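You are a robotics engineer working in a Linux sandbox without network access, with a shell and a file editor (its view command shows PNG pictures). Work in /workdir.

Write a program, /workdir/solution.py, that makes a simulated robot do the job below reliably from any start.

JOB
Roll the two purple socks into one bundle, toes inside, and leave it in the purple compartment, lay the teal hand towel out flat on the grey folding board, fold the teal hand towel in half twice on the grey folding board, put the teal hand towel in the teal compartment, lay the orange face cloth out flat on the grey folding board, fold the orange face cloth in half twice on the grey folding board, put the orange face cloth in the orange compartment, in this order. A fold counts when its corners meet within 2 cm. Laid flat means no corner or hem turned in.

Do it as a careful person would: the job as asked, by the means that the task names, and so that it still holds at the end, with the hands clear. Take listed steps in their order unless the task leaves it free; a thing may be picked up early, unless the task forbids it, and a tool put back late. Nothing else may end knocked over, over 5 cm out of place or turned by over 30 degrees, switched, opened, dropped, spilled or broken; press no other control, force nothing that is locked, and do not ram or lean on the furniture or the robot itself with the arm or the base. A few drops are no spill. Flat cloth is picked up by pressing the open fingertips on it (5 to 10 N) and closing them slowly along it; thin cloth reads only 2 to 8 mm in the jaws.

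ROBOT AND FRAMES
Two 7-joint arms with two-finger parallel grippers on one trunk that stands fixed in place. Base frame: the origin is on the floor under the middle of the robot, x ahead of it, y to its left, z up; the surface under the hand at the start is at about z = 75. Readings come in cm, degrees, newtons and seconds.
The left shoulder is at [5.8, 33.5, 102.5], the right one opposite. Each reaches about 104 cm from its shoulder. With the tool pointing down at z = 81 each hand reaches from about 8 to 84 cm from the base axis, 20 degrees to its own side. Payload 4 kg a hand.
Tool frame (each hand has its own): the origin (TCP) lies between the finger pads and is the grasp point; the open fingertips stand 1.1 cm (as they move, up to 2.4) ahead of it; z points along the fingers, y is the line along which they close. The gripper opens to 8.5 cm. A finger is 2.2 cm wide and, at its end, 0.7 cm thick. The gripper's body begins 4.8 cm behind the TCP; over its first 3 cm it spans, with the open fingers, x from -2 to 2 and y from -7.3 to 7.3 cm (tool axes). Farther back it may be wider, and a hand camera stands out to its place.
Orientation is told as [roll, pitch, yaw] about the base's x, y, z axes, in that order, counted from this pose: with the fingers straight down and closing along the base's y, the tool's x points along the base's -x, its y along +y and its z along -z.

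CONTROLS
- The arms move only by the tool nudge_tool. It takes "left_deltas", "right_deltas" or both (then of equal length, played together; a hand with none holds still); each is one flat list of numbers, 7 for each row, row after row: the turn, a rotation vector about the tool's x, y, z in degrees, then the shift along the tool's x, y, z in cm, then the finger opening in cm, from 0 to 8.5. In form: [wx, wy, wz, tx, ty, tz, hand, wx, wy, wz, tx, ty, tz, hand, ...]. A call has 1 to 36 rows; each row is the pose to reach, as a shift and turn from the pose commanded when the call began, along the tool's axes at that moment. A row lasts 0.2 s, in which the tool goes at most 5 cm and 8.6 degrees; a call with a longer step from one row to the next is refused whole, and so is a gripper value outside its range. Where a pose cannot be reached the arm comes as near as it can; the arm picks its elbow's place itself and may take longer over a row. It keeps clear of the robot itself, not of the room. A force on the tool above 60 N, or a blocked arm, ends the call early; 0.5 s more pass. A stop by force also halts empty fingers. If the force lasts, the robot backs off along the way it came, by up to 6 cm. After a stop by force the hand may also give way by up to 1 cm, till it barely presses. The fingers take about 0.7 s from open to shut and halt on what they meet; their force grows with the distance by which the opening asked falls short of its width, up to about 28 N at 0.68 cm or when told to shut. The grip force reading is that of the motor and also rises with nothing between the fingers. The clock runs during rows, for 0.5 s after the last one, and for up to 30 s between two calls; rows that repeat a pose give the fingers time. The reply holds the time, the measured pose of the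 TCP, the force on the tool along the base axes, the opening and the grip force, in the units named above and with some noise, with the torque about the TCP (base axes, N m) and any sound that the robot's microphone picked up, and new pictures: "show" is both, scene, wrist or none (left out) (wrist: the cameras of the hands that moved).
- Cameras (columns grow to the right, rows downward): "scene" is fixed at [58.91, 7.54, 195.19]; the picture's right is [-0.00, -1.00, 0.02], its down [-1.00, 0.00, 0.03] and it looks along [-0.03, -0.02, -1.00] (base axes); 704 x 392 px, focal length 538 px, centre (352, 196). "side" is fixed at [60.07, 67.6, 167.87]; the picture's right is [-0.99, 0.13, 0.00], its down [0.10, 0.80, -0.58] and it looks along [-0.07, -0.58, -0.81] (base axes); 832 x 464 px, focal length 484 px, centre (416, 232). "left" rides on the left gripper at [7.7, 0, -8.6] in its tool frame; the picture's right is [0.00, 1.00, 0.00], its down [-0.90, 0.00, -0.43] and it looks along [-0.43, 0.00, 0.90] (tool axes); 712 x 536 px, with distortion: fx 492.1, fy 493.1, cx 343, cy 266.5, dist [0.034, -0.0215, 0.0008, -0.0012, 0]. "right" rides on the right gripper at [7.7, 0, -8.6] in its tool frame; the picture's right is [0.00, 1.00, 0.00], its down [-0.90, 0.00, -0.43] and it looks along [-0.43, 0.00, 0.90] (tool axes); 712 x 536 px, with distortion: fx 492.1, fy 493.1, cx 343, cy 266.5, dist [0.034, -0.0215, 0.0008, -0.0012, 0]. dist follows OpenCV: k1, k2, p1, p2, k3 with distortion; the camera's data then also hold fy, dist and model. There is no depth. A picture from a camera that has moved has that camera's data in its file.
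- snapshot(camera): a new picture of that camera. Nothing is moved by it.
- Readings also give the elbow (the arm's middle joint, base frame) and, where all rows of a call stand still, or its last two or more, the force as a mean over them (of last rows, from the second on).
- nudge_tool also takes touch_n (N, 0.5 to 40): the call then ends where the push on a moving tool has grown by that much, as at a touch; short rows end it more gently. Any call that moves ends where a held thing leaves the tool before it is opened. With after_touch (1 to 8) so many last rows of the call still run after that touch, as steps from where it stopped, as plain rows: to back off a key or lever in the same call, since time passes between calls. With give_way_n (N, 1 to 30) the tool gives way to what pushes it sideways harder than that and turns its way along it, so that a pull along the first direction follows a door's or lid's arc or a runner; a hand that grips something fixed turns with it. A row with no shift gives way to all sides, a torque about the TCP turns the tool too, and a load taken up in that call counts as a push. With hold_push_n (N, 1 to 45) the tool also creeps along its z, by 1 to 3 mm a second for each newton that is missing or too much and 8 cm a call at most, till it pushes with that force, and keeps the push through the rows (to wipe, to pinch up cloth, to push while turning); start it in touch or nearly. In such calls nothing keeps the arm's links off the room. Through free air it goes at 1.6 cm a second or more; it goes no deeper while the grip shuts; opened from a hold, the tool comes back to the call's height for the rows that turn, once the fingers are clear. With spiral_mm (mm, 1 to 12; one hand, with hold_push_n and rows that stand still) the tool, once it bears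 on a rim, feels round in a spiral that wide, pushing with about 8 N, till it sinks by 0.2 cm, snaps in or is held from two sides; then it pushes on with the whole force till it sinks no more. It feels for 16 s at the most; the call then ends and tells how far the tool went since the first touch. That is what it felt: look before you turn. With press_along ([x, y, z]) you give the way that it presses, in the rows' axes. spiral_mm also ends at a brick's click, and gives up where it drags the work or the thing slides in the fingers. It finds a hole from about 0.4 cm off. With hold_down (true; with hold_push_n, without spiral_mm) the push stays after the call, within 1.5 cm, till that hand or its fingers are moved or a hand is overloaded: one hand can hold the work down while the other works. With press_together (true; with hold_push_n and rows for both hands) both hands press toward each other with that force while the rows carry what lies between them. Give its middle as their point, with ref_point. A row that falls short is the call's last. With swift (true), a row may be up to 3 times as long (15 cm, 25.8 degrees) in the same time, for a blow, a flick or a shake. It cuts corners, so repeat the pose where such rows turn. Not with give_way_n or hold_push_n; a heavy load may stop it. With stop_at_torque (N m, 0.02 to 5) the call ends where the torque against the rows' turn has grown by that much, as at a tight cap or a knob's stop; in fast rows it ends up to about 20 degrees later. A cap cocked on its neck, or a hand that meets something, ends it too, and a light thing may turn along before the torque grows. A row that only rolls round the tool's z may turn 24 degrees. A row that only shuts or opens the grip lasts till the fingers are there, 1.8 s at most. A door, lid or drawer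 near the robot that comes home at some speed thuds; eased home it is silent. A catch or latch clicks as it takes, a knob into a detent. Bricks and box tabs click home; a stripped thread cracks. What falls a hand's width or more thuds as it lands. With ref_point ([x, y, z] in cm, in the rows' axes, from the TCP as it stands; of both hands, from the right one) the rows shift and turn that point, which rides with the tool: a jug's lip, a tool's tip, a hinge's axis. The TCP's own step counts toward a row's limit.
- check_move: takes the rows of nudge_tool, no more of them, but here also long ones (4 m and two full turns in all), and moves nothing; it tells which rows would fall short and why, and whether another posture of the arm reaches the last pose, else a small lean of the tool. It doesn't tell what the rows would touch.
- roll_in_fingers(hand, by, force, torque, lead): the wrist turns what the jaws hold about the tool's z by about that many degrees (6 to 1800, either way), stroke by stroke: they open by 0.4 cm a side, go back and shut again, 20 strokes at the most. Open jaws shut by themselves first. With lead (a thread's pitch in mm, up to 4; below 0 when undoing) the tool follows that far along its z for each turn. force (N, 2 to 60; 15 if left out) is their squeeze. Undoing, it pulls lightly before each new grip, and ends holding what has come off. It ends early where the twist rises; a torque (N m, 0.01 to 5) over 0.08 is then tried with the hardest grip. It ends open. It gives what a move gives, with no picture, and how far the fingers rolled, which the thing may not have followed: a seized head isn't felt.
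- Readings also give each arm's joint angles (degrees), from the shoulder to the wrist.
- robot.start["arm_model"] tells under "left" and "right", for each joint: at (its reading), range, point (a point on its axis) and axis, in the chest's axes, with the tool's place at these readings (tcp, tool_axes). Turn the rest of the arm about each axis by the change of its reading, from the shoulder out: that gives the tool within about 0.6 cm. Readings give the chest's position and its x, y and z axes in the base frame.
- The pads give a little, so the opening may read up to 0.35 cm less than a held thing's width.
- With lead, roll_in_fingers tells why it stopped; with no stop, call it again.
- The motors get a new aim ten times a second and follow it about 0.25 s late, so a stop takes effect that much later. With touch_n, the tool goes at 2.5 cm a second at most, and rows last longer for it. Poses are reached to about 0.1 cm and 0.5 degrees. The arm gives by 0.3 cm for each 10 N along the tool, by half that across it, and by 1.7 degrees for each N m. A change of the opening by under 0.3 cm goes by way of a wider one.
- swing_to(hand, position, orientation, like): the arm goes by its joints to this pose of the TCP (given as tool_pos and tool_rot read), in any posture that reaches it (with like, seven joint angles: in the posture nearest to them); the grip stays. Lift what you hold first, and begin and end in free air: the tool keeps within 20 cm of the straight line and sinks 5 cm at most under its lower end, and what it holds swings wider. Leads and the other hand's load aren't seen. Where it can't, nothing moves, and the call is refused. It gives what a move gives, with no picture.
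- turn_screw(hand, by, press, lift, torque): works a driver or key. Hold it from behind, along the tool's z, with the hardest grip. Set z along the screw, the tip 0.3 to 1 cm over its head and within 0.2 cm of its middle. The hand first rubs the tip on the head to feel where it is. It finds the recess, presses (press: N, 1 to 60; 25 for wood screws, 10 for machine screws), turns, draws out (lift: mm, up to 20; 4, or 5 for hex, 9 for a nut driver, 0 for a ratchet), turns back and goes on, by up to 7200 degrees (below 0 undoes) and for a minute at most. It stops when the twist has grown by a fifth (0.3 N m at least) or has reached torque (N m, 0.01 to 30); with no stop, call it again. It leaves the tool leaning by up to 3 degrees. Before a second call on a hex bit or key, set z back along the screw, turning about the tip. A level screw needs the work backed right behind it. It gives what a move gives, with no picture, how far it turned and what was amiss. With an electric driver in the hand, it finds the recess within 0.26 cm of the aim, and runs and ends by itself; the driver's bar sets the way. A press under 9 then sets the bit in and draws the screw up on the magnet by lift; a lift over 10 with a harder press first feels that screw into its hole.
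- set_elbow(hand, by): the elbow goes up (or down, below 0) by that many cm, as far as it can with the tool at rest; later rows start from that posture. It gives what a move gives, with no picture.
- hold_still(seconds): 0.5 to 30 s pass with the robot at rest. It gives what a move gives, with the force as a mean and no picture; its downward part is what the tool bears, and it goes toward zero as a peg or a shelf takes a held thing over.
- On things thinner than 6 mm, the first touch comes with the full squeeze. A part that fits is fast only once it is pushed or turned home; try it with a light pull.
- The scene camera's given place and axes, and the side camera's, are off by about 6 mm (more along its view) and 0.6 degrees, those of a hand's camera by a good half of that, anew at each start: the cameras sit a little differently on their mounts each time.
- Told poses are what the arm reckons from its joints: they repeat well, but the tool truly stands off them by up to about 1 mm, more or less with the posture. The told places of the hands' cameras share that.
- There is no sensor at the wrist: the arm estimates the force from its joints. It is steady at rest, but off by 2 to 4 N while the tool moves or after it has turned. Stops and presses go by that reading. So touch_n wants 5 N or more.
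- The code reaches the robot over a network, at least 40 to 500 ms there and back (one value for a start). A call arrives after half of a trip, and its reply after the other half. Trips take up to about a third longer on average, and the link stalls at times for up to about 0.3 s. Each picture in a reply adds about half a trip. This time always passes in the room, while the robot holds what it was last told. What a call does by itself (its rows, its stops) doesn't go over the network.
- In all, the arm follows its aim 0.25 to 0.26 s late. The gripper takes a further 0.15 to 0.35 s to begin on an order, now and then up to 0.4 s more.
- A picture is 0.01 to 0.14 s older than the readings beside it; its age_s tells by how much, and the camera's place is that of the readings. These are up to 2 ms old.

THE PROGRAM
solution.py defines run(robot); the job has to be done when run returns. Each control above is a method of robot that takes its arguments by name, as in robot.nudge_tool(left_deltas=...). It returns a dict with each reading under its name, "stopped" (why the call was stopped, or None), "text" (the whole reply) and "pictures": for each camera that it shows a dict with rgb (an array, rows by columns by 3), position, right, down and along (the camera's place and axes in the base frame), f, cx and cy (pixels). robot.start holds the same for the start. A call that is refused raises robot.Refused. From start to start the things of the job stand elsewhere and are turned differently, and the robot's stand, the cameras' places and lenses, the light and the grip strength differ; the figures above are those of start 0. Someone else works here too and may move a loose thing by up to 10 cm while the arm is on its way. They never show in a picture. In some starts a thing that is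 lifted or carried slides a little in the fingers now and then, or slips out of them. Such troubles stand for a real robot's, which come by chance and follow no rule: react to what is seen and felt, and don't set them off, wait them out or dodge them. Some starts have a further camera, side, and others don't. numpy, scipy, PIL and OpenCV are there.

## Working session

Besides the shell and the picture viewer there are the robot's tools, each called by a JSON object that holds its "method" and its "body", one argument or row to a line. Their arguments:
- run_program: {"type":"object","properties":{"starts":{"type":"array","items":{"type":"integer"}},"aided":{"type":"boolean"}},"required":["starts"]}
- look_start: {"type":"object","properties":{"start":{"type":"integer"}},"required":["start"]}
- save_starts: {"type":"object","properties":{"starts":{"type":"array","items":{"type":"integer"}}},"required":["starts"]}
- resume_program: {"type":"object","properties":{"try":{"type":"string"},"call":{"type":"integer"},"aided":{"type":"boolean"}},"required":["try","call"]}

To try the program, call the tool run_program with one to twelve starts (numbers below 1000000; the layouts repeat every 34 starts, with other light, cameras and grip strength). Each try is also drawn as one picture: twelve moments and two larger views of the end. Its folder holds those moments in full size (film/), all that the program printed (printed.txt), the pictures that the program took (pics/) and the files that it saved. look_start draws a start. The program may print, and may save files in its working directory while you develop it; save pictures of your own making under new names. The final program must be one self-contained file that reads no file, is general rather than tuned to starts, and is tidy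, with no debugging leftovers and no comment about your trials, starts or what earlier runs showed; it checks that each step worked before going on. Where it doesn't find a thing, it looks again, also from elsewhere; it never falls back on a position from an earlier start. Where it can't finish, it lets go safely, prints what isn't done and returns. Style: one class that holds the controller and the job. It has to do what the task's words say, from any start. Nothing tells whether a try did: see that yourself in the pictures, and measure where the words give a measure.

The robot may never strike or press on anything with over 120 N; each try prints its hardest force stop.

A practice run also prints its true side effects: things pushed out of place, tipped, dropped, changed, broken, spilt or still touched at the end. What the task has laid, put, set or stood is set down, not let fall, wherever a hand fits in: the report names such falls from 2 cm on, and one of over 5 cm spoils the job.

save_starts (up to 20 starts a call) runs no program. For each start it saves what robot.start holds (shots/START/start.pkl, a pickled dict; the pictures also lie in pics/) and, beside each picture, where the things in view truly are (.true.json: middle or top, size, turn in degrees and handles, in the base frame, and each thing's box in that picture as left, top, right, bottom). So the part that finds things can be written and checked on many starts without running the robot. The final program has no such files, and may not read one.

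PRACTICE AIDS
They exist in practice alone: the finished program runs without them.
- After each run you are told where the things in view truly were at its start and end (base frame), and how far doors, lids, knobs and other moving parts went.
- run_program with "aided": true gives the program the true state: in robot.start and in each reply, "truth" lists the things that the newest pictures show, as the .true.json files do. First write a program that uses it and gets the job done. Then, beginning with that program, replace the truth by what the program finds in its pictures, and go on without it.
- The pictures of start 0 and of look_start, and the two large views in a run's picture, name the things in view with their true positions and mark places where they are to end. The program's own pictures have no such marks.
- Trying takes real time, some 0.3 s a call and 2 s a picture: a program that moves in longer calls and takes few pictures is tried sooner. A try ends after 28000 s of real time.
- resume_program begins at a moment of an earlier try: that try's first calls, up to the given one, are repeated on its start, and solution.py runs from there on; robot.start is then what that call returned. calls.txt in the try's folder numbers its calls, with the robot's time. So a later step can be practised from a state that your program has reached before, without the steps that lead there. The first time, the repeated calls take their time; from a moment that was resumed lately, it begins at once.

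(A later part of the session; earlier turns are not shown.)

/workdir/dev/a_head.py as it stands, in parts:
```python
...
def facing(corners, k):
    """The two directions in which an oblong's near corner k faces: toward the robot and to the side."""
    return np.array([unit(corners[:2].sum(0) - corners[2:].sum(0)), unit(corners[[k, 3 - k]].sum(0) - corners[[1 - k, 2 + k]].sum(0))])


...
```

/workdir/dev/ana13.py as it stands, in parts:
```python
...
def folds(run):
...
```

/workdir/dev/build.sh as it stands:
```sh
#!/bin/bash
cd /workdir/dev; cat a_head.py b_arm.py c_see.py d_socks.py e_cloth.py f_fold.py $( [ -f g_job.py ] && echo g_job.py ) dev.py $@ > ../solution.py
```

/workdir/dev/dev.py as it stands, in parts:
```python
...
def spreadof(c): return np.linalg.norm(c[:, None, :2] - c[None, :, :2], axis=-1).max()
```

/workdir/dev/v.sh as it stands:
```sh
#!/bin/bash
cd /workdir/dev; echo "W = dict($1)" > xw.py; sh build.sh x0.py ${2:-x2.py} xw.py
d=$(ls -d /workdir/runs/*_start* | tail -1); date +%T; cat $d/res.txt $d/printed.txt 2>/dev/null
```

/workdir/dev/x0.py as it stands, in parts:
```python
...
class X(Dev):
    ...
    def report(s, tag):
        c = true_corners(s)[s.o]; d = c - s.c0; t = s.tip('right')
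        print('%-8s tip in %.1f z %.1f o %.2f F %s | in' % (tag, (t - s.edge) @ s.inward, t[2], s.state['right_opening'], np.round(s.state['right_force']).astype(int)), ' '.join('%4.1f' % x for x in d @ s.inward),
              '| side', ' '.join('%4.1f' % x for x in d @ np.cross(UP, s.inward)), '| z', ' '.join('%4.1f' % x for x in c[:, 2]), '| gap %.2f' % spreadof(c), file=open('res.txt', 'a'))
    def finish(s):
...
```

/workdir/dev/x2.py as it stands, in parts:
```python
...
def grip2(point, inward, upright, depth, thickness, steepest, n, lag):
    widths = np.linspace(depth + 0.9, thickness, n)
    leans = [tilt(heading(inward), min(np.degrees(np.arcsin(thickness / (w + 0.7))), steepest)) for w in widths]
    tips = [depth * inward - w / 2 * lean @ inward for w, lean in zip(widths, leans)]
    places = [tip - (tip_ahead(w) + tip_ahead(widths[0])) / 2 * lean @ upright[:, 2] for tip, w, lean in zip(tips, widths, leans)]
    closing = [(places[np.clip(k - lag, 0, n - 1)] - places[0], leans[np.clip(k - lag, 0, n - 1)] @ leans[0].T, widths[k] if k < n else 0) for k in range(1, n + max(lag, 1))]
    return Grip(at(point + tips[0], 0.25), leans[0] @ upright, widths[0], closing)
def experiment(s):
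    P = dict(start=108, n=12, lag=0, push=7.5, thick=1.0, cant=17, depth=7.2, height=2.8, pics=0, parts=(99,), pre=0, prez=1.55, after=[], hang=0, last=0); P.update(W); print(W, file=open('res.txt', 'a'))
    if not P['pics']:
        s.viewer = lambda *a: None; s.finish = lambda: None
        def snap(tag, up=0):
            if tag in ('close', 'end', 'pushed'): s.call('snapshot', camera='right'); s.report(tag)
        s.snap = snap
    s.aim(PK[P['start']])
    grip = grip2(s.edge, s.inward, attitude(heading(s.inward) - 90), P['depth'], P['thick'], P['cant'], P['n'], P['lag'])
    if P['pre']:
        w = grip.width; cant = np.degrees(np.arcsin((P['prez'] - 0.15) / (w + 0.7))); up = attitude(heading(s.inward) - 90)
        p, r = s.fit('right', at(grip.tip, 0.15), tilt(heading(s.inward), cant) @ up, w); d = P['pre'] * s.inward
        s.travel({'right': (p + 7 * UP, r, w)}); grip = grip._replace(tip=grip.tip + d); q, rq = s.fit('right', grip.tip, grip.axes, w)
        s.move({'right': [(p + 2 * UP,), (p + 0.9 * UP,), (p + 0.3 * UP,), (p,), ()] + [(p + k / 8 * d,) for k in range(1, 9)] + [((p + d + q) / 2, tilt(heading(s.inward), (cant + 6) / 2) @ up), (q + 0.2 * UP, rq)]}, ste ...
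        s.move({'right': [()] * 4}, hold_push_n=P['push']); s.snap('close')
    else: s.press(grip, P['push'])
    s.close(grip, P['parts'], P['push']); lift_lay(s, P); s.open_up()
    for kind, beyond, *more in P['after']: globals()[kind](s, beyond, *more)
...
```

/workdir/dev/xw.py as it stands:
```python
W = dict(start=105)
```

{"method": "resume_program", "body": {
  "try": "016_start105",
  "call": 87,
  "aided": true
}}

```text
start 105: the program ran to its end; ended at 280 s after 12 calls; force stops 0; side effects: none; picture: runs/029_start105/film.png
truly, at the start (base frame, cm): purple compartment top [48.9, -50.0, 75.5], turned -90.0 degrees; purple sock middle [54.7, 1.7, 76.5], its own corners (two of the hem, then the upper outer ends) [[41.5, -12.2, 76.8], [62.6, -2.5, 76.3], [63.6, 19.9, 76.4], [55.5, 19.9, 76.7]], the middle of its top edge [52.6, 0.3, 76.4], 100% lying open; purple sock middle [67.5, -4.3, 76.5], its own corners (two of the hem, then the upper outer ends) [[54.3, -18.2, 76.8], [75.4, -8.5, 76.3], [76.4, 13.9, 76.4], [68.3, 13.9, 76.7]], the middle of its top edge [65.4, -5.7, 76.4], 100% lying open; teal hand towel middle [67.1, 35.2, 77.1], its own corners [[55.5, 44.2, 76.2], [58.4, 26.4, 75.7], [73.3, 26.3, 79.9], [75.6, 44.4, 77.6]], 35% lying open; grey folding board top [58.5, -1.2, 76.2], turned -90.0 degrees; teal compartment top [66.1, -41.5, 75.5], turned -90.0 degrees; orange face cloth middle [48.6, 35.1, 77.0], its own corners [[53.4, 43.0, 81.5], [42.5, 44.1, 76.6], [43.6, 29.8, 80.9], [53.9, 26.4, 75.7]], 44% lying open; orange compartment top [48.9, -34.3, 75.5], turned -90.0 degrees; grey folding board middle [58.5, -1.2, 75.6], turned -90.0 degrees; cream wash tray middle [58.7, 35.3, 76.7], turned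 -89.0 degrees; wooden linen sorter middle [57.5, -41.5, 76.6], turned -90.0 degrees
truly, at the end (base frame, cm): purple compartment top [48.9, -50.0, 75.5], turned -90.0 degrees; purple sock middle [57.8, 65.0, 79.2], its own corners (two of the hem, then the upper outer ends) [[54.6, 59.4, 76.6], [59.7, 69.7, 75.7], [54.0, 71.9, 79.7], [53.4, 65.9, 82.5]], the middle of its top edge [57.6, 61.9, 80.1], 37% lying open; purple sock middle [44.9, -72.8, 77.7], its own corners (two of the hem, then the upper outer ends) [[35.5, -69.3, 75.2], [42.5, -78.9, 77.7], [51.5, -69.5, 77.2], [46.7, -67.9, 77.1]], the middle of its top edge [46.9, -72.4, 79.7], 46% lying open; teal hand towel middle [51.7, -9.5, 78.3], its own corners [[49.0, -18.4, 79.2], [51.8, -19.0, 77.9], [51.4, -16.4, 78.7], [51.4, -8.0, 79.6]], 24% lying open; grey folding board top [58.5, -1.2, 76.2], turned -90.0 degrees; teal compartment top [66.1, -41.5, 75.5], turned -90.0 degrees; orange face cloth middle [48.9, 35.0, 76.9], its own corners [[56.3, 43.3, 80.9], [42.5, 44.1, 76.5], [43.6, 29.8, 80.8], [53.9, 26.3, 75.6]], 49% lying open; orange compartment top [48.9, -34.3, 75.5], turned -90.0 degrees; cream wash tray middle [58.7, 35.3, 76.7], turned -89.0 degrees; grey folding board middle [58.5, -1.2, 75.6], turned -90.0 degrees; wooden linen sorter middle [57.5, -41.5, 76.6], turned -90.0 degrees; folded grey t-shirt middle [47.1, 70.0, 78.1], turned -89.0 degrees; folded grey t-shirt middle [46.6, 69.4, 76.0], turned -91.0 degrees
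```

```bash
/workdir/dev/v.sh "start=105,n=32,lag=1,push=8,hang=45,last=45,height=3.5"; grep '!' $(ls -d /workdir/runs/*_start* | tail -1)/log.txt | cut -c1-150
```

```text
21:13:04
{'start': 105, 'n': 32, 'lag': 1, 'push': 8, 'hang': 45, 'last': 10}
close    tip in 6.8 z 0.9 o 1.02 F [-2 -2  6] | in  5.2  6.0  6.2  4.8 | side -0.1 -0.0 -0.0 -0.3 | z  1.0  1.8  2.0  6.3 | gap 1.80
end      tip in 11.5 z 25.2 o 5.25 F [2 0 2] | in 13.5  8.9  7.6  5.6 | side  4.0 -2.8 -4.0 -3.4 | z  3.4  2.5  1.7  3.0 | gap 11.01
[274.2   76 #7]    ! right hand out of reach, approached as far as the arm can: row 11 (row 11: joint 6 at its end (1 is at the shoulder); short by 0.
[275.2   81 #8]    ! right hand out of reach, approached as far as the arm can: row 1 (row 1: joint 6 at its end (1 is at the shoulder); short by 1.8 
```

{"method": "resume_program", "body": {
  "try": "016_start105",
  "call": 87,
  "aided": true
}}

```text
start 105: the program ran to its end; ended at 280 s after 12 calls; force stops 0; side effects: none; picture: runs/030_start105/film.png
truly, at the start (base frame, cm): purple compartment top [48.9, -50.0, 75.5], turned -90.0 degrees; purple sock middle [54.7, 1.7, 76.5], its own corners (two of the hem, then the upper outer ends) [[41.5, -12.2, 76.8], [62.6, -2.5, 76.3], [63.6, 19.9, 76.4], [55.5, 19.9, 76.7]], the middle of its top edge [52.6, 0.3, 76.4], 100% lying open; purple sock middle [67.5, -4.3, 76.5], its own corners (two of the hem, then the upper outer ends) [[54.3, -18.2, 76.8], [75.4, -8.5, 76.3], [76.4, 13.9, 76.4], [68.3, 13.9, 76.7]], the middle of its top edge [65.4, -5.7, 76.4], 100% lying open; teal hand towel middle [67.1, 35.2, 77.1], its own corners [[55.5, 44.2, 76.2], [58.4, 26.4, 75.7], [73.3, 26.3, 79.9], [75.6, 44.4, 77.6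]], 35% lying open; grey folding board top [58.5, -1.2, 76.2], turned -90.0 degrees; teal compartment top [66.1, -41.5, 75.5], turned -90.0 degrees; orange face cloth middle [48.6, 35.1, 77.0], its own corners [[53.4, 43.0, 81.5], [42.5, 44.1, 76.6], [43.6, 29.8, 80.9], [53.9, 26.4, 75.7]], 44% lying open; orange compartment top [48.9, -34.3, 75.5], turned -90.0 degrees; grey folding board middle [58.5, -1.2, 75.6], turned -90.0 degrees; cream wash tray middle [58.7, 35.3, 76.7], turned -89.0 degrees; wooden linen sorter middle [57.5, -41.5, 76.6], turned -90.0 degrees
truly, at the end (base frame, cm): purple compartment top [48.9, -50.0, 75.5], turned -90.0 degrees; purple sock middle [57.8, 65.0, 79.2], its own corners (two of the hem, then the upper outer ends) [[54.6, 59.4, 76.6], [59.7, 69.7, 75.7], [54.0, 71.9, 79.7], [53.4, 65.9, 82.5]], the middle of its top edge [57.6, 61.9, 80.1], 37% lying open; purple sock middle [44.9, -72.8, 77.7], its own corners (two of the hem, then the upper outer ends) [[35.5, -69.3, 75.2], [42.5, -78.9, 77.7], [51.5, -69.5, 77.2], [46.7, -67.9, 77.1]], the middle of its top edge [46.9, -72.4, 79.7], 46% lying open; teal hand towel middle [51.5, -9.7, 78.2], its own corners [[49.1, -18.8, 80.1], [51.2, -19.2, 78.7], [50.2, -17.3, 79.0], [52.5, -9.9, 78.7]], 23% lying open; grey folding board top [58.5, -1.2, 76.2], turned -90.0 degrees; teal compartment top [66.1, -41.5, 75.5], turned -90.0 degrees; orange face cloth middle [48.9, 35.0, 76.9], its own corners [[56.3, 43.3, 80.9], [42.5, 44.1, 76.5], [43.6, 29.8, 80.8], [53.9, 26.3, 75.6]], 49% lying open; orange compartment top [48.9, -34.3, 75.5], turned -90.0 degrees; cream wash tray middle [58.7, 35.3, 76.7], turned -89.0 degrees; grey folding board middle [58.5, -1.2, 75.6], turned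 -90.0 degrees; wooden linen sorter middle [57.5, -41.5, 76.6], turned -90.0 degrees; folded grey t-shirt middle [47.1, 70.0, 78.1], turned -89.0 degrees; folded grey t-shirt middle [46.6, 69.4, 76.0], turned -91.0 degrees
```

```bash
/workdir/dev/v.sh "start=105"; grep -E "F1ERR|NOTE first|STROKE|PACKET|TRUE (flat|put|opened|pinched)" /workdir/runs/016_start105/log.txt | head -24 | cut -c1-170
```

```text
21:15:15
{'start': 105, 'n': 32, 'lag': 1, 'push': 8, 'hang': 45, 'last': 45, 'height': 3.5}
close    tip in 6.9 z 0.8 o 1.15 F [-1 -2  6] | in  5.0  6.1  6.2  4.7 | side -0.1 -0.1 -0.0 -0.2 | z  0.8  1.7  1.9  6.3 | gap 1.87
end      tip in 11.6 z 24.9 o 5.25 F [2 0 0] | in 13.0  7.4  7.0  5.4 | side  1.8 -2.6 -3.7 -3.8 | z  2.5  2.8  2.5  3.9 | gap 9.53
[171.5  984 #59] TRUE flat d9 [[-15.0, 20.6, 0.6], [9.8, 20.0, 0.5], [10.6, -19.7, 0.3], [-14.2, -18.8, 0.3]] open 1.0 top 0.8
[184.7 1043 #62] TRUE pinched d11 [[-15.2, 20.5, 0.6], [7.6, 19.3, 1.4], [8.1, -19.4, 0.2], [-13.9, -19.0, 0.3]] open 0.98 top 1.4
[189.5 1080 #64] TRUE put d13 [[-15.2, 20.5, 0.6], [-13.4, 19.0, 3.0], [-11.7, -19.9, 1.6], [-14.0, -18.9, 0.3]] open 0.49 top 3.7
[196.6 1121 #65] TRUE opened d15 [[-15.2, 20.5, 0.5], [-14.4, 19.4, 1.3], [-14.6, -19.6, 2.1], [-14.0, -19.0, 0.3]] open 0.53 top 2.2
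[204.6 1137 #69] NOTE first [-15.   20.4 -14.1  19.4 -15.3 -18.6 -14.6 -19.5] 1.3308653253349108
[204.6 1137 #69] F1ERR [ 0.8 -1.1] [-0.6 -0.6] true [-15.2  20.5 -14.3  19.4 -14.  -19.  -14.6 -19.6]
[204.6 1137 #69] STROKE 0.7 {'left': [-0.9, 0.1]}
[213.4 1168 #72] NOTE first [-15.3  20.3 -15.2  19.5 -15.3 -18.6 -14.6 -19.3] 0.967150410689166
[213.4 1168 #72] F1ERR [ 0.1 -0.9] [-0.6 -0.6] true [-15.2  20.5 -15.1  19.6 -14.  -19.  -14.6 -19.6]
[224.2 1201 #76] TRUE pinched d18 [[-15.0, 16.9, 0.5], [-14.7, 16.3, 4.0], [-14.6, -19.6, 2.1], [-14.0, -19.0, 0.3]] open 0.51 top 4.0
[230.2 1243 #78] TRUE put d19 [[-14.9, -15.3, 2.9], [-14.6, -17.2, 5.9], [-15.0, -19.6, 1.6], [-14.0, -19.0, 0.3]] open 0.27 top 6.5
[232.7 1260 #79] TRUE opened d20 [[-14.8, -19.6, 2.9], [-14.3, -20.8, 1.2], [-15.1, -19.6, 1.1], [-14.0, -19.0, 0.3]] open 0.28 top 4.1
[245.1 1279 #83] PACKET est [ 0.7 -0.7  0.6 -1.9  0.3 -0.9] gap 2.01
[245.1 1279 #83] PACKET tru [-1.1 -0.6 -0.3 -1.8 -0.8 -0.6] gap 1.82 at [-14.  -19.    0.3]
[245.1 1279 #83] STROKE 1.55 {'right': [-0.6, 0.8]}
[253.6 1308 #86] PACKET est [ 0.3 -0.3  0.  -1.3 -0.7  0.2] gap 1.68
[253.6 1308 #86] PACKET tru [-1.3 -0.4 -0.8 -1.2 -1.7  0.4] gap 1.84 at [-14.  -19.    0.3]
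[255.9 1314 #87] PACKET est [ 0.3 -0.3  0.  -1.3 -0.7  0.2] gap 1.68
[255.9 1314 #87] PACKET tru [-1.3 -0.4 -0.8 -1.2 -1.7  0.4] gap 1.84 at [-14.  -19.    0.3]
[266.2 1380 #91] TRUE pinched d24 [[-13.6, -15.1, 4.5], [-10.6, -16.1, 1.7], [-11.1, -15.3, 1.5], [-10.4, -15.6, 0.7]] open 0.24 top 4.5
[275.6 1466 #93] TRUE put d25 [[-9.8, -11.4, 8.1], [-7.2, -11.9, 4.5], [-7.8, -11.1, 4.6], [-7.2, -11.2, 3.6]] open 0.22 top 8.1
[277.9 1483 #94] TRUE opened d26 [[-13.0, -13.0, 2.2], [-10.5, -13.6, 3.7], [-10.2, -14.5, 0.5], [-8.0, -12.9, 0.3]] open 0.27 top 4.8
[295.0 1516 #98] PACKET est [ 0.3 -0.3  0.1 -1.1 -0.8  0.2] gap 1.52
[295.0 1516 #98] PACKET tru [-2.1 -1.6 -2.6 -2.2 -4.6 -0.6] gap 4.64 at [ -8.  -12.9   0.3]
```

```bash
cd /workdir/dev; cat > ana29.py <<'E'
from ana13 import *
A=[];B=[]
for run in sys.argv[1:]:
  for d,name,E in folds(run):
    K=np.array(E[0]['K']); F=[r for r in E if r['tag']=='first']; P=[r for r in E if r['tag']=='packet' and r['stage']=='f2' and r['est'] is not None]
    if not F: continue
    for k in (0,1):
        e=np.array(F[-1]['est']).reshape(4,2)[2*k]; t=F[-1]['c'][k,:2]; A.append(np.r_[k,K[k,:2]-t,e-t,len(F)-1,F[0]['c'][k,:2]-E[0]['c'][k,:2]])
    if P: t=P[-1]['c'][1,:2]; B.append(np.r_[K[1,:2]-t,np.array(P[-1]['est'])[0,:2]-t,len(P)-1])
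A=np.array(A);B=np.array(B); np.set_printoptions(precision=2,suppress=True,linewidth=200)
for k in (0,1):
    a=A[A[:,0]==k]; print('end',k,len(a),'prior err',a[:,1:3].mean(0),a[:,1:3].std(0),'est err',a[:,3:5].mean(0),a[:,3:5].std(0),'moved in fold',a[:,6:].mean(0),a[:,6:].std(0))
    print(a[np.argsort(-np.abs(a[:,1:5]).max(1))[:9]][:,1:])
print('packet',len(B),B.mean(0),B.std(0)); print(B[np.argsort(-np.abs(B[:,:4]).max(1))[:9]])
# shear from outline
X=[]
for run in sys.argv[1:]:
  for d,name,E in folds(run):
    Bf=[r for r in E if r['tag']=='before']; prev=None
    for j,b in enumerate(Bf):
        p=np.array(b['packet']); c=b['c'][[1,2,3,0]]; a=(p[:2].sum(0)-p[2:].sum(0)); a/=np.linalg.norm(a); n=np.cross([0,0,1],a); n*=np.sign(n@(p[1]-p[0]))
        row=np.r_[(c[3]-p[2])@a,(c[3]-p[3])@a,(c[3]-p[0])@n,(c[3]-p[3])@n,(p[1]-p[2])@a,(p[1]-p[0])@n,(c[3]-c[0])@a,(c[3]-c[0])@n]
        if j==1 or j==0: X.append(np.r_[name[2]=='t',j,row,(row-prev) if j else 0*row])
        prev=row
X=np.array(X); T=X[(X[:,0]==1)&(X[:,1]==1)]
print(T[np.argsort(T[:,16])][:,2:])
E
python ana29.py 015 016
```

```text
end 0 56 prior err [-0.47 -0.19] [0.56 0.21] est err [-0.17 -0.04] [0.44 0.16] moved in fold [0.04 0.09] [0.34 0.15]
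[[-2.55 -0.34 -1.18  0.04  2.    1.    0.4 ]
 [-0.98 -0.21 -2.04 -0.07  2.    0.09  0.3 ]
 [-1.68 -0.31 -0.52 -0.08  3.   -0.3  -0.2 ]
 [-1.67 -0.54 -0.87  0.33  2.   -0.3   0.11]
 [-1.51 -0.12 -0.66 -0.03  2.    0.5   0.2 ]
 [-1.34 -0.2  -0.6  -0.01  3.    0.    0.  ]
 [-0.95 -0.28 -0.46 -0.17  1.   -0.1  -0.1 ]
 [ 0.93  0.32  0.09 -0.13  2.   -0.2  -0.1 ]
 [-0.91 -0.63 -0.74 -0.11  0.    0.7   0.4 ]]
end 1 56 prior err [-0.19  0.11] [0.67 0.28] est err [-0.05  0.05] [0.37 0.29] moved in fold [ 0.05 -0.1 ] [0.43 0.14]
[[ 2.47 -0.45  0.06 -0.07  4.   -0.1  -0.1 ]
 [-1.8   0.57 -0.22  0.17  3.    0.6  -0.31]
 [-1.74  0.9  -1.03 -0.3   2.    1.   -0.39]
 [-1.38  0.2  -0.59  0.24  2.    0.   -0.1 ]
 [-0.36  0.29 -1.29  0.37  1.    0.2  -0.2 ]
 [-1.2   0.5  -0.44  0.54  0.    1.2  -0.3 ]
 [ 1.2   0.55 -0.06  0.45  2.    0.    0.  ]
 [-1.03  0.24 -0.33  0.03  3.    1.2  -0.4 ]
 [-1.02  0.37 -0.8   0.42  1.    0.8  -0.6 ]]
packet 52 [-0.11  0.18 -0.03  0.14  0.42] [0.68 0.25 0.39 0.27 0.6 ]
[[ 2.47 -0.25  0.06  0.13  0.  ]
 [-1.8   0.67 -0.22  0.27  1.  ]
 [-0.36  0.29 -1.29  0.37  1.  ]
 [-1.28  0.2  -0.49  0.24  1.  ]
 [-1.2   0.6  -0.44  0.64  0.  ]
 [ 1.2   0.65 -0.06  0.55  0.  ]
 [ 1.04 -0.31  0.46 -0.24  3.  ]
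 [-1.03  0.24 -0.33  0.03  0.  ]
 [-1.02  0.47 -0.8   0.52  0.  ]]
[[10.98 11.09 18.26 18.65 12.06 18.08 -1.17  3.57  0.24 -0.27  0.56  0.47 -0.22 -0.69 -1.2   3.07]
 [12.49 12.78 18.79 18.11 12.45 19.25 -0.26  1.11  0.41  0.07  0.23 -0.43  0.46 -0.06 -0.09  0.69]
 [12.59 12.94 18.11 17.78 12.59 18.84 -0.5   0.6   0.14  0.97  0.48 -0.37 -0.44  0.46  0.14  0.96]
 [11.2  12.53 18.84 18.66 10.73 19.82 -0.    0.2  -0.62 -0.53 -0.24  0.03 -1.08 -0.01  0.2   0.2 ]
 [12.42 12.01 18.3  17.54 12.   19.51 -0.18  1.11  1.37  0.15 -0.38 -0.56  0.91 -0.47  0.42  0.43]
 [11.51 12.92 18.09 18.36 11.7  18.25  0.79  0.66  0.    0.98  0.64  0.43  0.3  -0.39  0.56  1.05]
 [12.01 12.23 18.58 17.74 12.26 18.65 -0.39  1.3   0.11 -0.09  0.38 -0.26 -0.16 -0.19  0.66  0.62]
 [11.5  11.65 19.47 18.84 11.69 19.93  0.75  0.94 -0.27  0.09  0.14 -0.07 -0.98 -0.16  0.85  0.74]
 [10.54 11.35 18.71 18.13 10.13 19.54  0.1   0.01 -1.57 -1.1   0.01  0.48 -2.55 -0.    1.    0.23]
 [12.23 12.02 19.31 18.1  11.88 20.55  1.    0.08  0.52  0.37  0.48  0.25 -0.73 -0.07  1.    0.68]
 [12.07 12.66 19.   18.59 12.13 19.32  0.21  1.29  0.27  0.61  0.72  0.34 -0.14  0.29  1.02  1.35]
 [12.77 13.67 18.07 17.82 12.54 18.35  1.38  0.85  0.58  1.66 -1.07 -0.78  0.47 -1.83  1.09  1.25]
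 [12.34 13.33 18.64 18.22 12.62 18.6   0.29  2.18  2.06  1.36 -0.49 -0.98  2.05 -0.97  1.09  1.98]
 [12.39 12.59 19.75 19.65 12.85 19.54  2.5   1.2   0.55 -0.02 -0.06 -0.1   0.61 -0.11  1.23  0.88]
 [11.7  13.07 18.43 18.41 11.94 18.63  1.42  0.86 -0.11  1.08 -0.45 -0.65 -0.   -0.58  1.32  0.86]
 [11.38 11.39 17.94 18.37 11.21 18.56  2.08  0.5   0.11  0.44 -0.04 -0.09 -0.27  0.    1.37  0.68]
 [11.62 11.79 17.83 18.6  11.73 17.89  1.57  2.02 -0.07 -0.24 -0.66 -0.14 -0.27 -0.91  1.42  0.92]
 [12.62 12.06 20.   18.88 12.22 20.74  1.26  1.05  1.14  0.29  0.83  0.51  0.17  0.21  1.67  0.87]
 [11.37 10.93 19.04 18.47 12.54 19.73  1.38  1.03  1.24 -0.21  0.4   0.24  1.26 -0.02  1.87  1.11]
 [12.73 13.4  19.79 19.11 12.74 19.68  2.03  1.33  1.59  1.32 -0.03 -0.63  1.59 -0.15  2.09  0.43]
 [12.93 12.64 20.35 19.25 12.93 20.32  2.59  1.86  0.6  -0.64  0.89  0.85  1.02 -0.06  2.19  1.88]
 [12.42 12.92 18.62 18.3  12.68 18.71  2.47  0.48  0.8   0.31  1.54  0.87  1.05  0.35  2.24  1.17]
 [10.58 12.31 19.76 19.35 10.6  20.34  1.93  1.73 -1.24  0.11  0.29  0.44 -2.04  0.1   2.31  0.92]
 [11.33 11.32 19.48 18.74 11.91 19.79  1.97  1.35  0.77  0.54  0.34 -0.16  0.24 -0.04  2.56  1.67]
 [12.41 12.86 19.83 19.2  12.64 19.57  2.8   1.61  0.74  0.95  0.35 -0.39  0.3  -0.27  2.6   1.6 ]
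 [14.43 13.48 18.27 18.74 14.39 18.32  3.52  0.76  2.72  1.24 -0.29 -0.27  2.5  -0.49  3.41  0.84]]
```

```bash
cd /workdir/dev; python - <<'E'
s=open('x2.py').read()
s=s.replace("hang=0, last=0)","hang=0, last=0, phi=45, aside=0)")
s=s.replace("    grip = grip2(","""    a, n = facing(s.packet, 1); s.inward = -(np.sin(np.radians(P['phi'])) * a + np.cos(np.radians(P['phi'])) * n); layers = s.c0 * [1, 1, 0]; middle = layers.mean(0)
    s.edge = middle + np.min((layers - middle) @ s.inward) * s.inward - P['aside'] * a
    grip = grip2(""")
open('x2.py','w').write(s)
s=open('x0.py').read()
s=s.replace("'| gap %.2f' % spreadof(c),","'| gap %.2f' % spreadof(c), 'duv', np.round((d - d[0])[1:, :2], 1).tolist(),")
open('x0.py','w').write(s)
E
./v.sh "start=105,n=32,lag=1,push=8,phi=0,aside=2.5" >/dev/null
```

```text
(no output)
```

{"method": "resume_program", "body": {
  "try": "016_start105",
  "call": 87,
  "aided": true
}}

```text
start 105: the program ran to its end; ended at 284 s after 12 calls; force stops 0; side effects: none; picture: runs/031_start105/film.png
truly, at the start (base frame, cm): purple compartment top [48.9, -50.0, 75.5], turned -90.0 degrees; purple sock middle [54.7, 1.7, 76.5], its own corners (two of the hem, then the upper outer ends) [[41.5, -12.2, 76.8], [62.6, -2.5, 76.3], [63.6, 19.9, 76.4], [55.5, 19.9, 76.7]], the middle of its top edge [52.6, 0.3, 76.4], 100% lying open; purple sock middle [67.5, -4.3, 76.5], its own corners (two of the hem, then the upper outer ends) [[54.3, -18.2, 76.8], [75.4, -8.5, 76.3], [76.4, 13.9, 76.4], [68.3, 13.9, 76.7]], the middle of its top edge [65.4, -5.7, 76.4], 100% lying open; teal hand towel middle [67.1, 35.2, 77.1], its own corners [[55.5, 44.2, 76.2], [58.4, 26.4, 75.7], [73.3, 26.3, 79.9], [75.6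, 44.4, 77.6]], 35% lying open; grey folding board top [58.5, -1.2, 76.2], turned -90.0 degrees; teal compartment top [66.1, -41.5, 75.5], turned -90.0 degrees; orange face cloth middle [48.6, 35.1, 77.0], its own corners [[53.4, 43.0, 81.5], [42.5, 44.1, 76.6], [43.6, 29.8, 80.9], [53.9, 26.4, 75.7]], 44% lying open; orange compartment top [48.9, -34.3, 75.5], turned -90.0 degrees; grey folding board middle [58.5, -1.2, 75.6], turned -90.0 degrees; cream wash tray middle [58.7, 35.3, 76.7], turned -89.0 degrees; wooden linen sorter middle [57.5, -41.5, 76.6], turned -90.0 degrees
truly, at the end (base frame, cm): purple compartment top [48.9, -50.0, 75.5], turned -90.0 degrees; purple sock middle [57.8, 65.0, 79.2], its own corners (two of the hem, then the upper outer ends) [[54.6, 59.4, 76.6], [59.7, 69.7, 75.7], [54.0, 71.9, 79.7], [53.4, 65.9, 82.5]], the middle of its top edge [57.6, 61.9, 80.1], 37% lying open; purple sock middle [44.9, -72.8, 77.7], its own corners (two of the hem, then the upper outer ends) [[35.5, -69.3, 75.2], [42.5, -78.9, 77.7], [51.5, -69.5, 77.2], [46.7, -67.9, 77.1]], the middle of its top edge [46.9, -72.4, 79.7], 46% lying open; teal hand towel middle [50.6, -12.0, 77.8], its own corners [[41.1, -18.6, 78.3], [42.7, -20.4, 76.8], [42.3, -19.1, 77.0], [43.0, -18.4, 76.5]], 26% lying open; grey folding board top [58.5, -1.2, 76.2], turned -90.0 degrees; teal compartment top [66.1, -41.5, 75.5], turned -90.0 degrees; orange face cloth middle [48.9, 35.0, 76.9], its own corners [[56.3, 43.3, 80.9], [42.5, 44.1, 76.5], [43.6, 29.8, 80.8], [53.9, 26.3, 75.6]], 49% lying open; orange compartment top [48.9, -34.3, 75.5], turned -90.0 degrees; grey folding board middle [58.5, -1.2, 75.6], turned -90.0 degrees; wooden linen sorter middle [57.5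, -41.5, 76.6], turned -90.0 degrees; cream wash tray middle [58.7, 35.3, 76.7], turned -89.0 degrees; folded grey t-shirt middle [47.1, 70.0, 78.1], turned -89.0 degrees; folded grey t-shirt middle [46.6, 69.4, 76.0], turned -91.0 degrees
```

```bash
/workdir/dev/v.sh "start=105,n=32,lag=1,push=8,phi=22,aside=0.7"
```

```text
21:19:22
{'start': 105, 'n': 32, 'lag': 1, 'push': 8, 'phi': 0, 'aside': 2.5}
close    tip in 6.7 z 1.1 o 1.47 F [ 0 -1  7] | in  5.0  5.0  5.6  4.6 | side -0.1  0.0 -0.1 -0.2 | z  1.2  2.0  2.1  6.3 | gap 1.60 duv [[-0.1, 0.0], [0.0, 0.6], [0.1, -0.4]]
end      tip in 2.1 z 9.7 o 5.18 F [0 2 0] | in  1.6  1.4  0.9  1.0 | side  1.4  0.8  0.8  1.5 | z  0.3  0.8  0.6  2.1 | gap 2.41 duv [[0.6, -0.3], [0.5, -0.8], [-0.2, -0.6]]
```

{"method": "resume_program", "body": {
  "try": "016_start105",
  "call": 87,
  "aided": true
}}

```text
start 105: the program ran to its end; ended at 283 s after 12 calls; force stops 0; side effects: none; picture: runs/032_start105/film.png
truly, at the start (base frame, cm): purple compartment top [48.9, -50.0, 75.5], turned -90.0 degrees; purple sock middle [54.7, 1.7, 76.5], its own corners (two of the hem, then the upper outer ends) [[41.5, -12.2, 76.8], [62.6, -2.5, 76.3], [63.6, 19.9, 76.4], [55.5, 19.9, 76.7]], the middle of its top edge [52.6, 0.3, 76.4], 100% lying open; purple sock middle [67.5, -4.3, 76.5], its own corners (two of the hem, then the upper outer ends) [[54.3, -18.2, 76.8], [75.4, -8.5, 76.3], [76.4, 13.9, 76.4], [68.3, 13.9, 76.7]], the middle of its top edge [65.4, -5.7, 76.4], 100% lying open; teal hand towel middle [67.1, 35.2, 77.1], its own corners [[55.5, 44.2, 76.2], [58.4, 26.4, 75.7], [73.3, 26.3, 79.9], [75.6, 44.4, 77.6]], 35% lying open; grey folding board top [58.5, -1.2, 76.2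], turned -90.0 degrees; teal compartment top [66.1, -41.5, 75.5], turned -90.0 degrees; orange face cloth middle [48.6, 35.1, 77.0], its own corners [[53.4, 43.0, 81.5], [42.5, 44.1, 76.6], [43.6, 29.8, 80.9], [53.9, 26.4, 75.7]], 44% lying open; orange compartment top [48.9, -34.3, 75.5], turned -90.0 degrees; grey folding board middle [58.5, -1.2, 75.6], turned -90.0 degrees; cream wash tray middle [58.7, 35.3, 76.7], turned -89.0 degrees; wooden linen sorter middle [57.5, -41.5, 76.6], turned -90.0 degrees
truly, at the end (base frame, cm): purple compartment top [48.9, -50.0, 75.5], turned -90.0 degrees; purple sock middle [57.8, 65.0, 79.2], its own corners (two of the hem, then the upper outer ends) [[54.6, 59.4, 76.6], [59.7, 69.7, 75.7], [54.0, 71.9, 79.7], [53.4, 65.9, 82.5]], the middle of its top edge [57.6, 61.9, 80.1], 37% lying open; purple sock middle [44.9, -72.8, 77.7], its own corners (two of the hem, then the upper outer ends) [[35.5, -69.3, 75.2], [42.5, -78.9, 77.7], [51.5, -69.5, 77.2], [46.7, -67.9, 77.1]], the middle of its top edge [46.9, -72.4, 79.7], 46% lying open; teal hand towel middle [50.6, -11.5, 77.7], its own corners [[41.5, -18.6, 78.1], [43.1, -20.2, 77.4], [43.2, -19.4, 76.9], [44.2, -18.6, 76.5]], 26% lying open; grey folding board top [58.5, -1.2, 76.2], turned -90.0 degrees; teal compartment top [66.1, -41.5, 75.5], turned -90.0 degrees; orange face cloth middle [48.9, 35.0, 76.9], its own corners [[56.3, 43.3, 80.9], [42.5, 44.1, 76.5], [43.6, 29.8, 80.8], [53.9, 26.3, 75.6]], 49% lying open; orange compartment top [48.9, -34.3, 75.5], turned -90.0 degrees; grey folding board middle [58.5, -1.2, 75.6], turned -90.0 degrees; wooden linen sorter middle [57.5, -41.5, 76.6], turned -90.0 degrees; cream wash tray middle [58.7, 35.3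, 76.7], turned -89.0 degrees; folded grey t-shirt middle [47.1, 70.0, 78.1], turned -89.0 degrees; folded grey t-shirt middle [46.6, 69.4, 76.0], turned -91.0 degrees
```

```bash
/workdir/dev/v.sh "start=105"
```

```text
21:21:48
{'start': 105, 'n': 32, 'lag': 1, 'push': 8, 'phi': 22, 'aside': 0.7}
close    tip in 6.9 z 0.9 o 1.41 F [-1 -2  7] | in  5.3  5.9  6.3  4.9 | side -0.2 -0.1 -0.2 -0.2 | z  1.0  1.8  2.0  6.2 | gap 1.80 duv [[0.2, 0.6], [0.4, 0.9], [-0.1, -0.4]]
end      tip in 2.3 z 9.8 o 5.18 F [0 0 0] | in  1.3  1.1  0.8  0.6 | side  0.7  0.3  0.8  1.5 | z  0.3  0.7  1.2  1.9 | gap 2.70 duv [[0.3, -0.4], [-0.3, -0.4], [-1.0, -0.4]]
```

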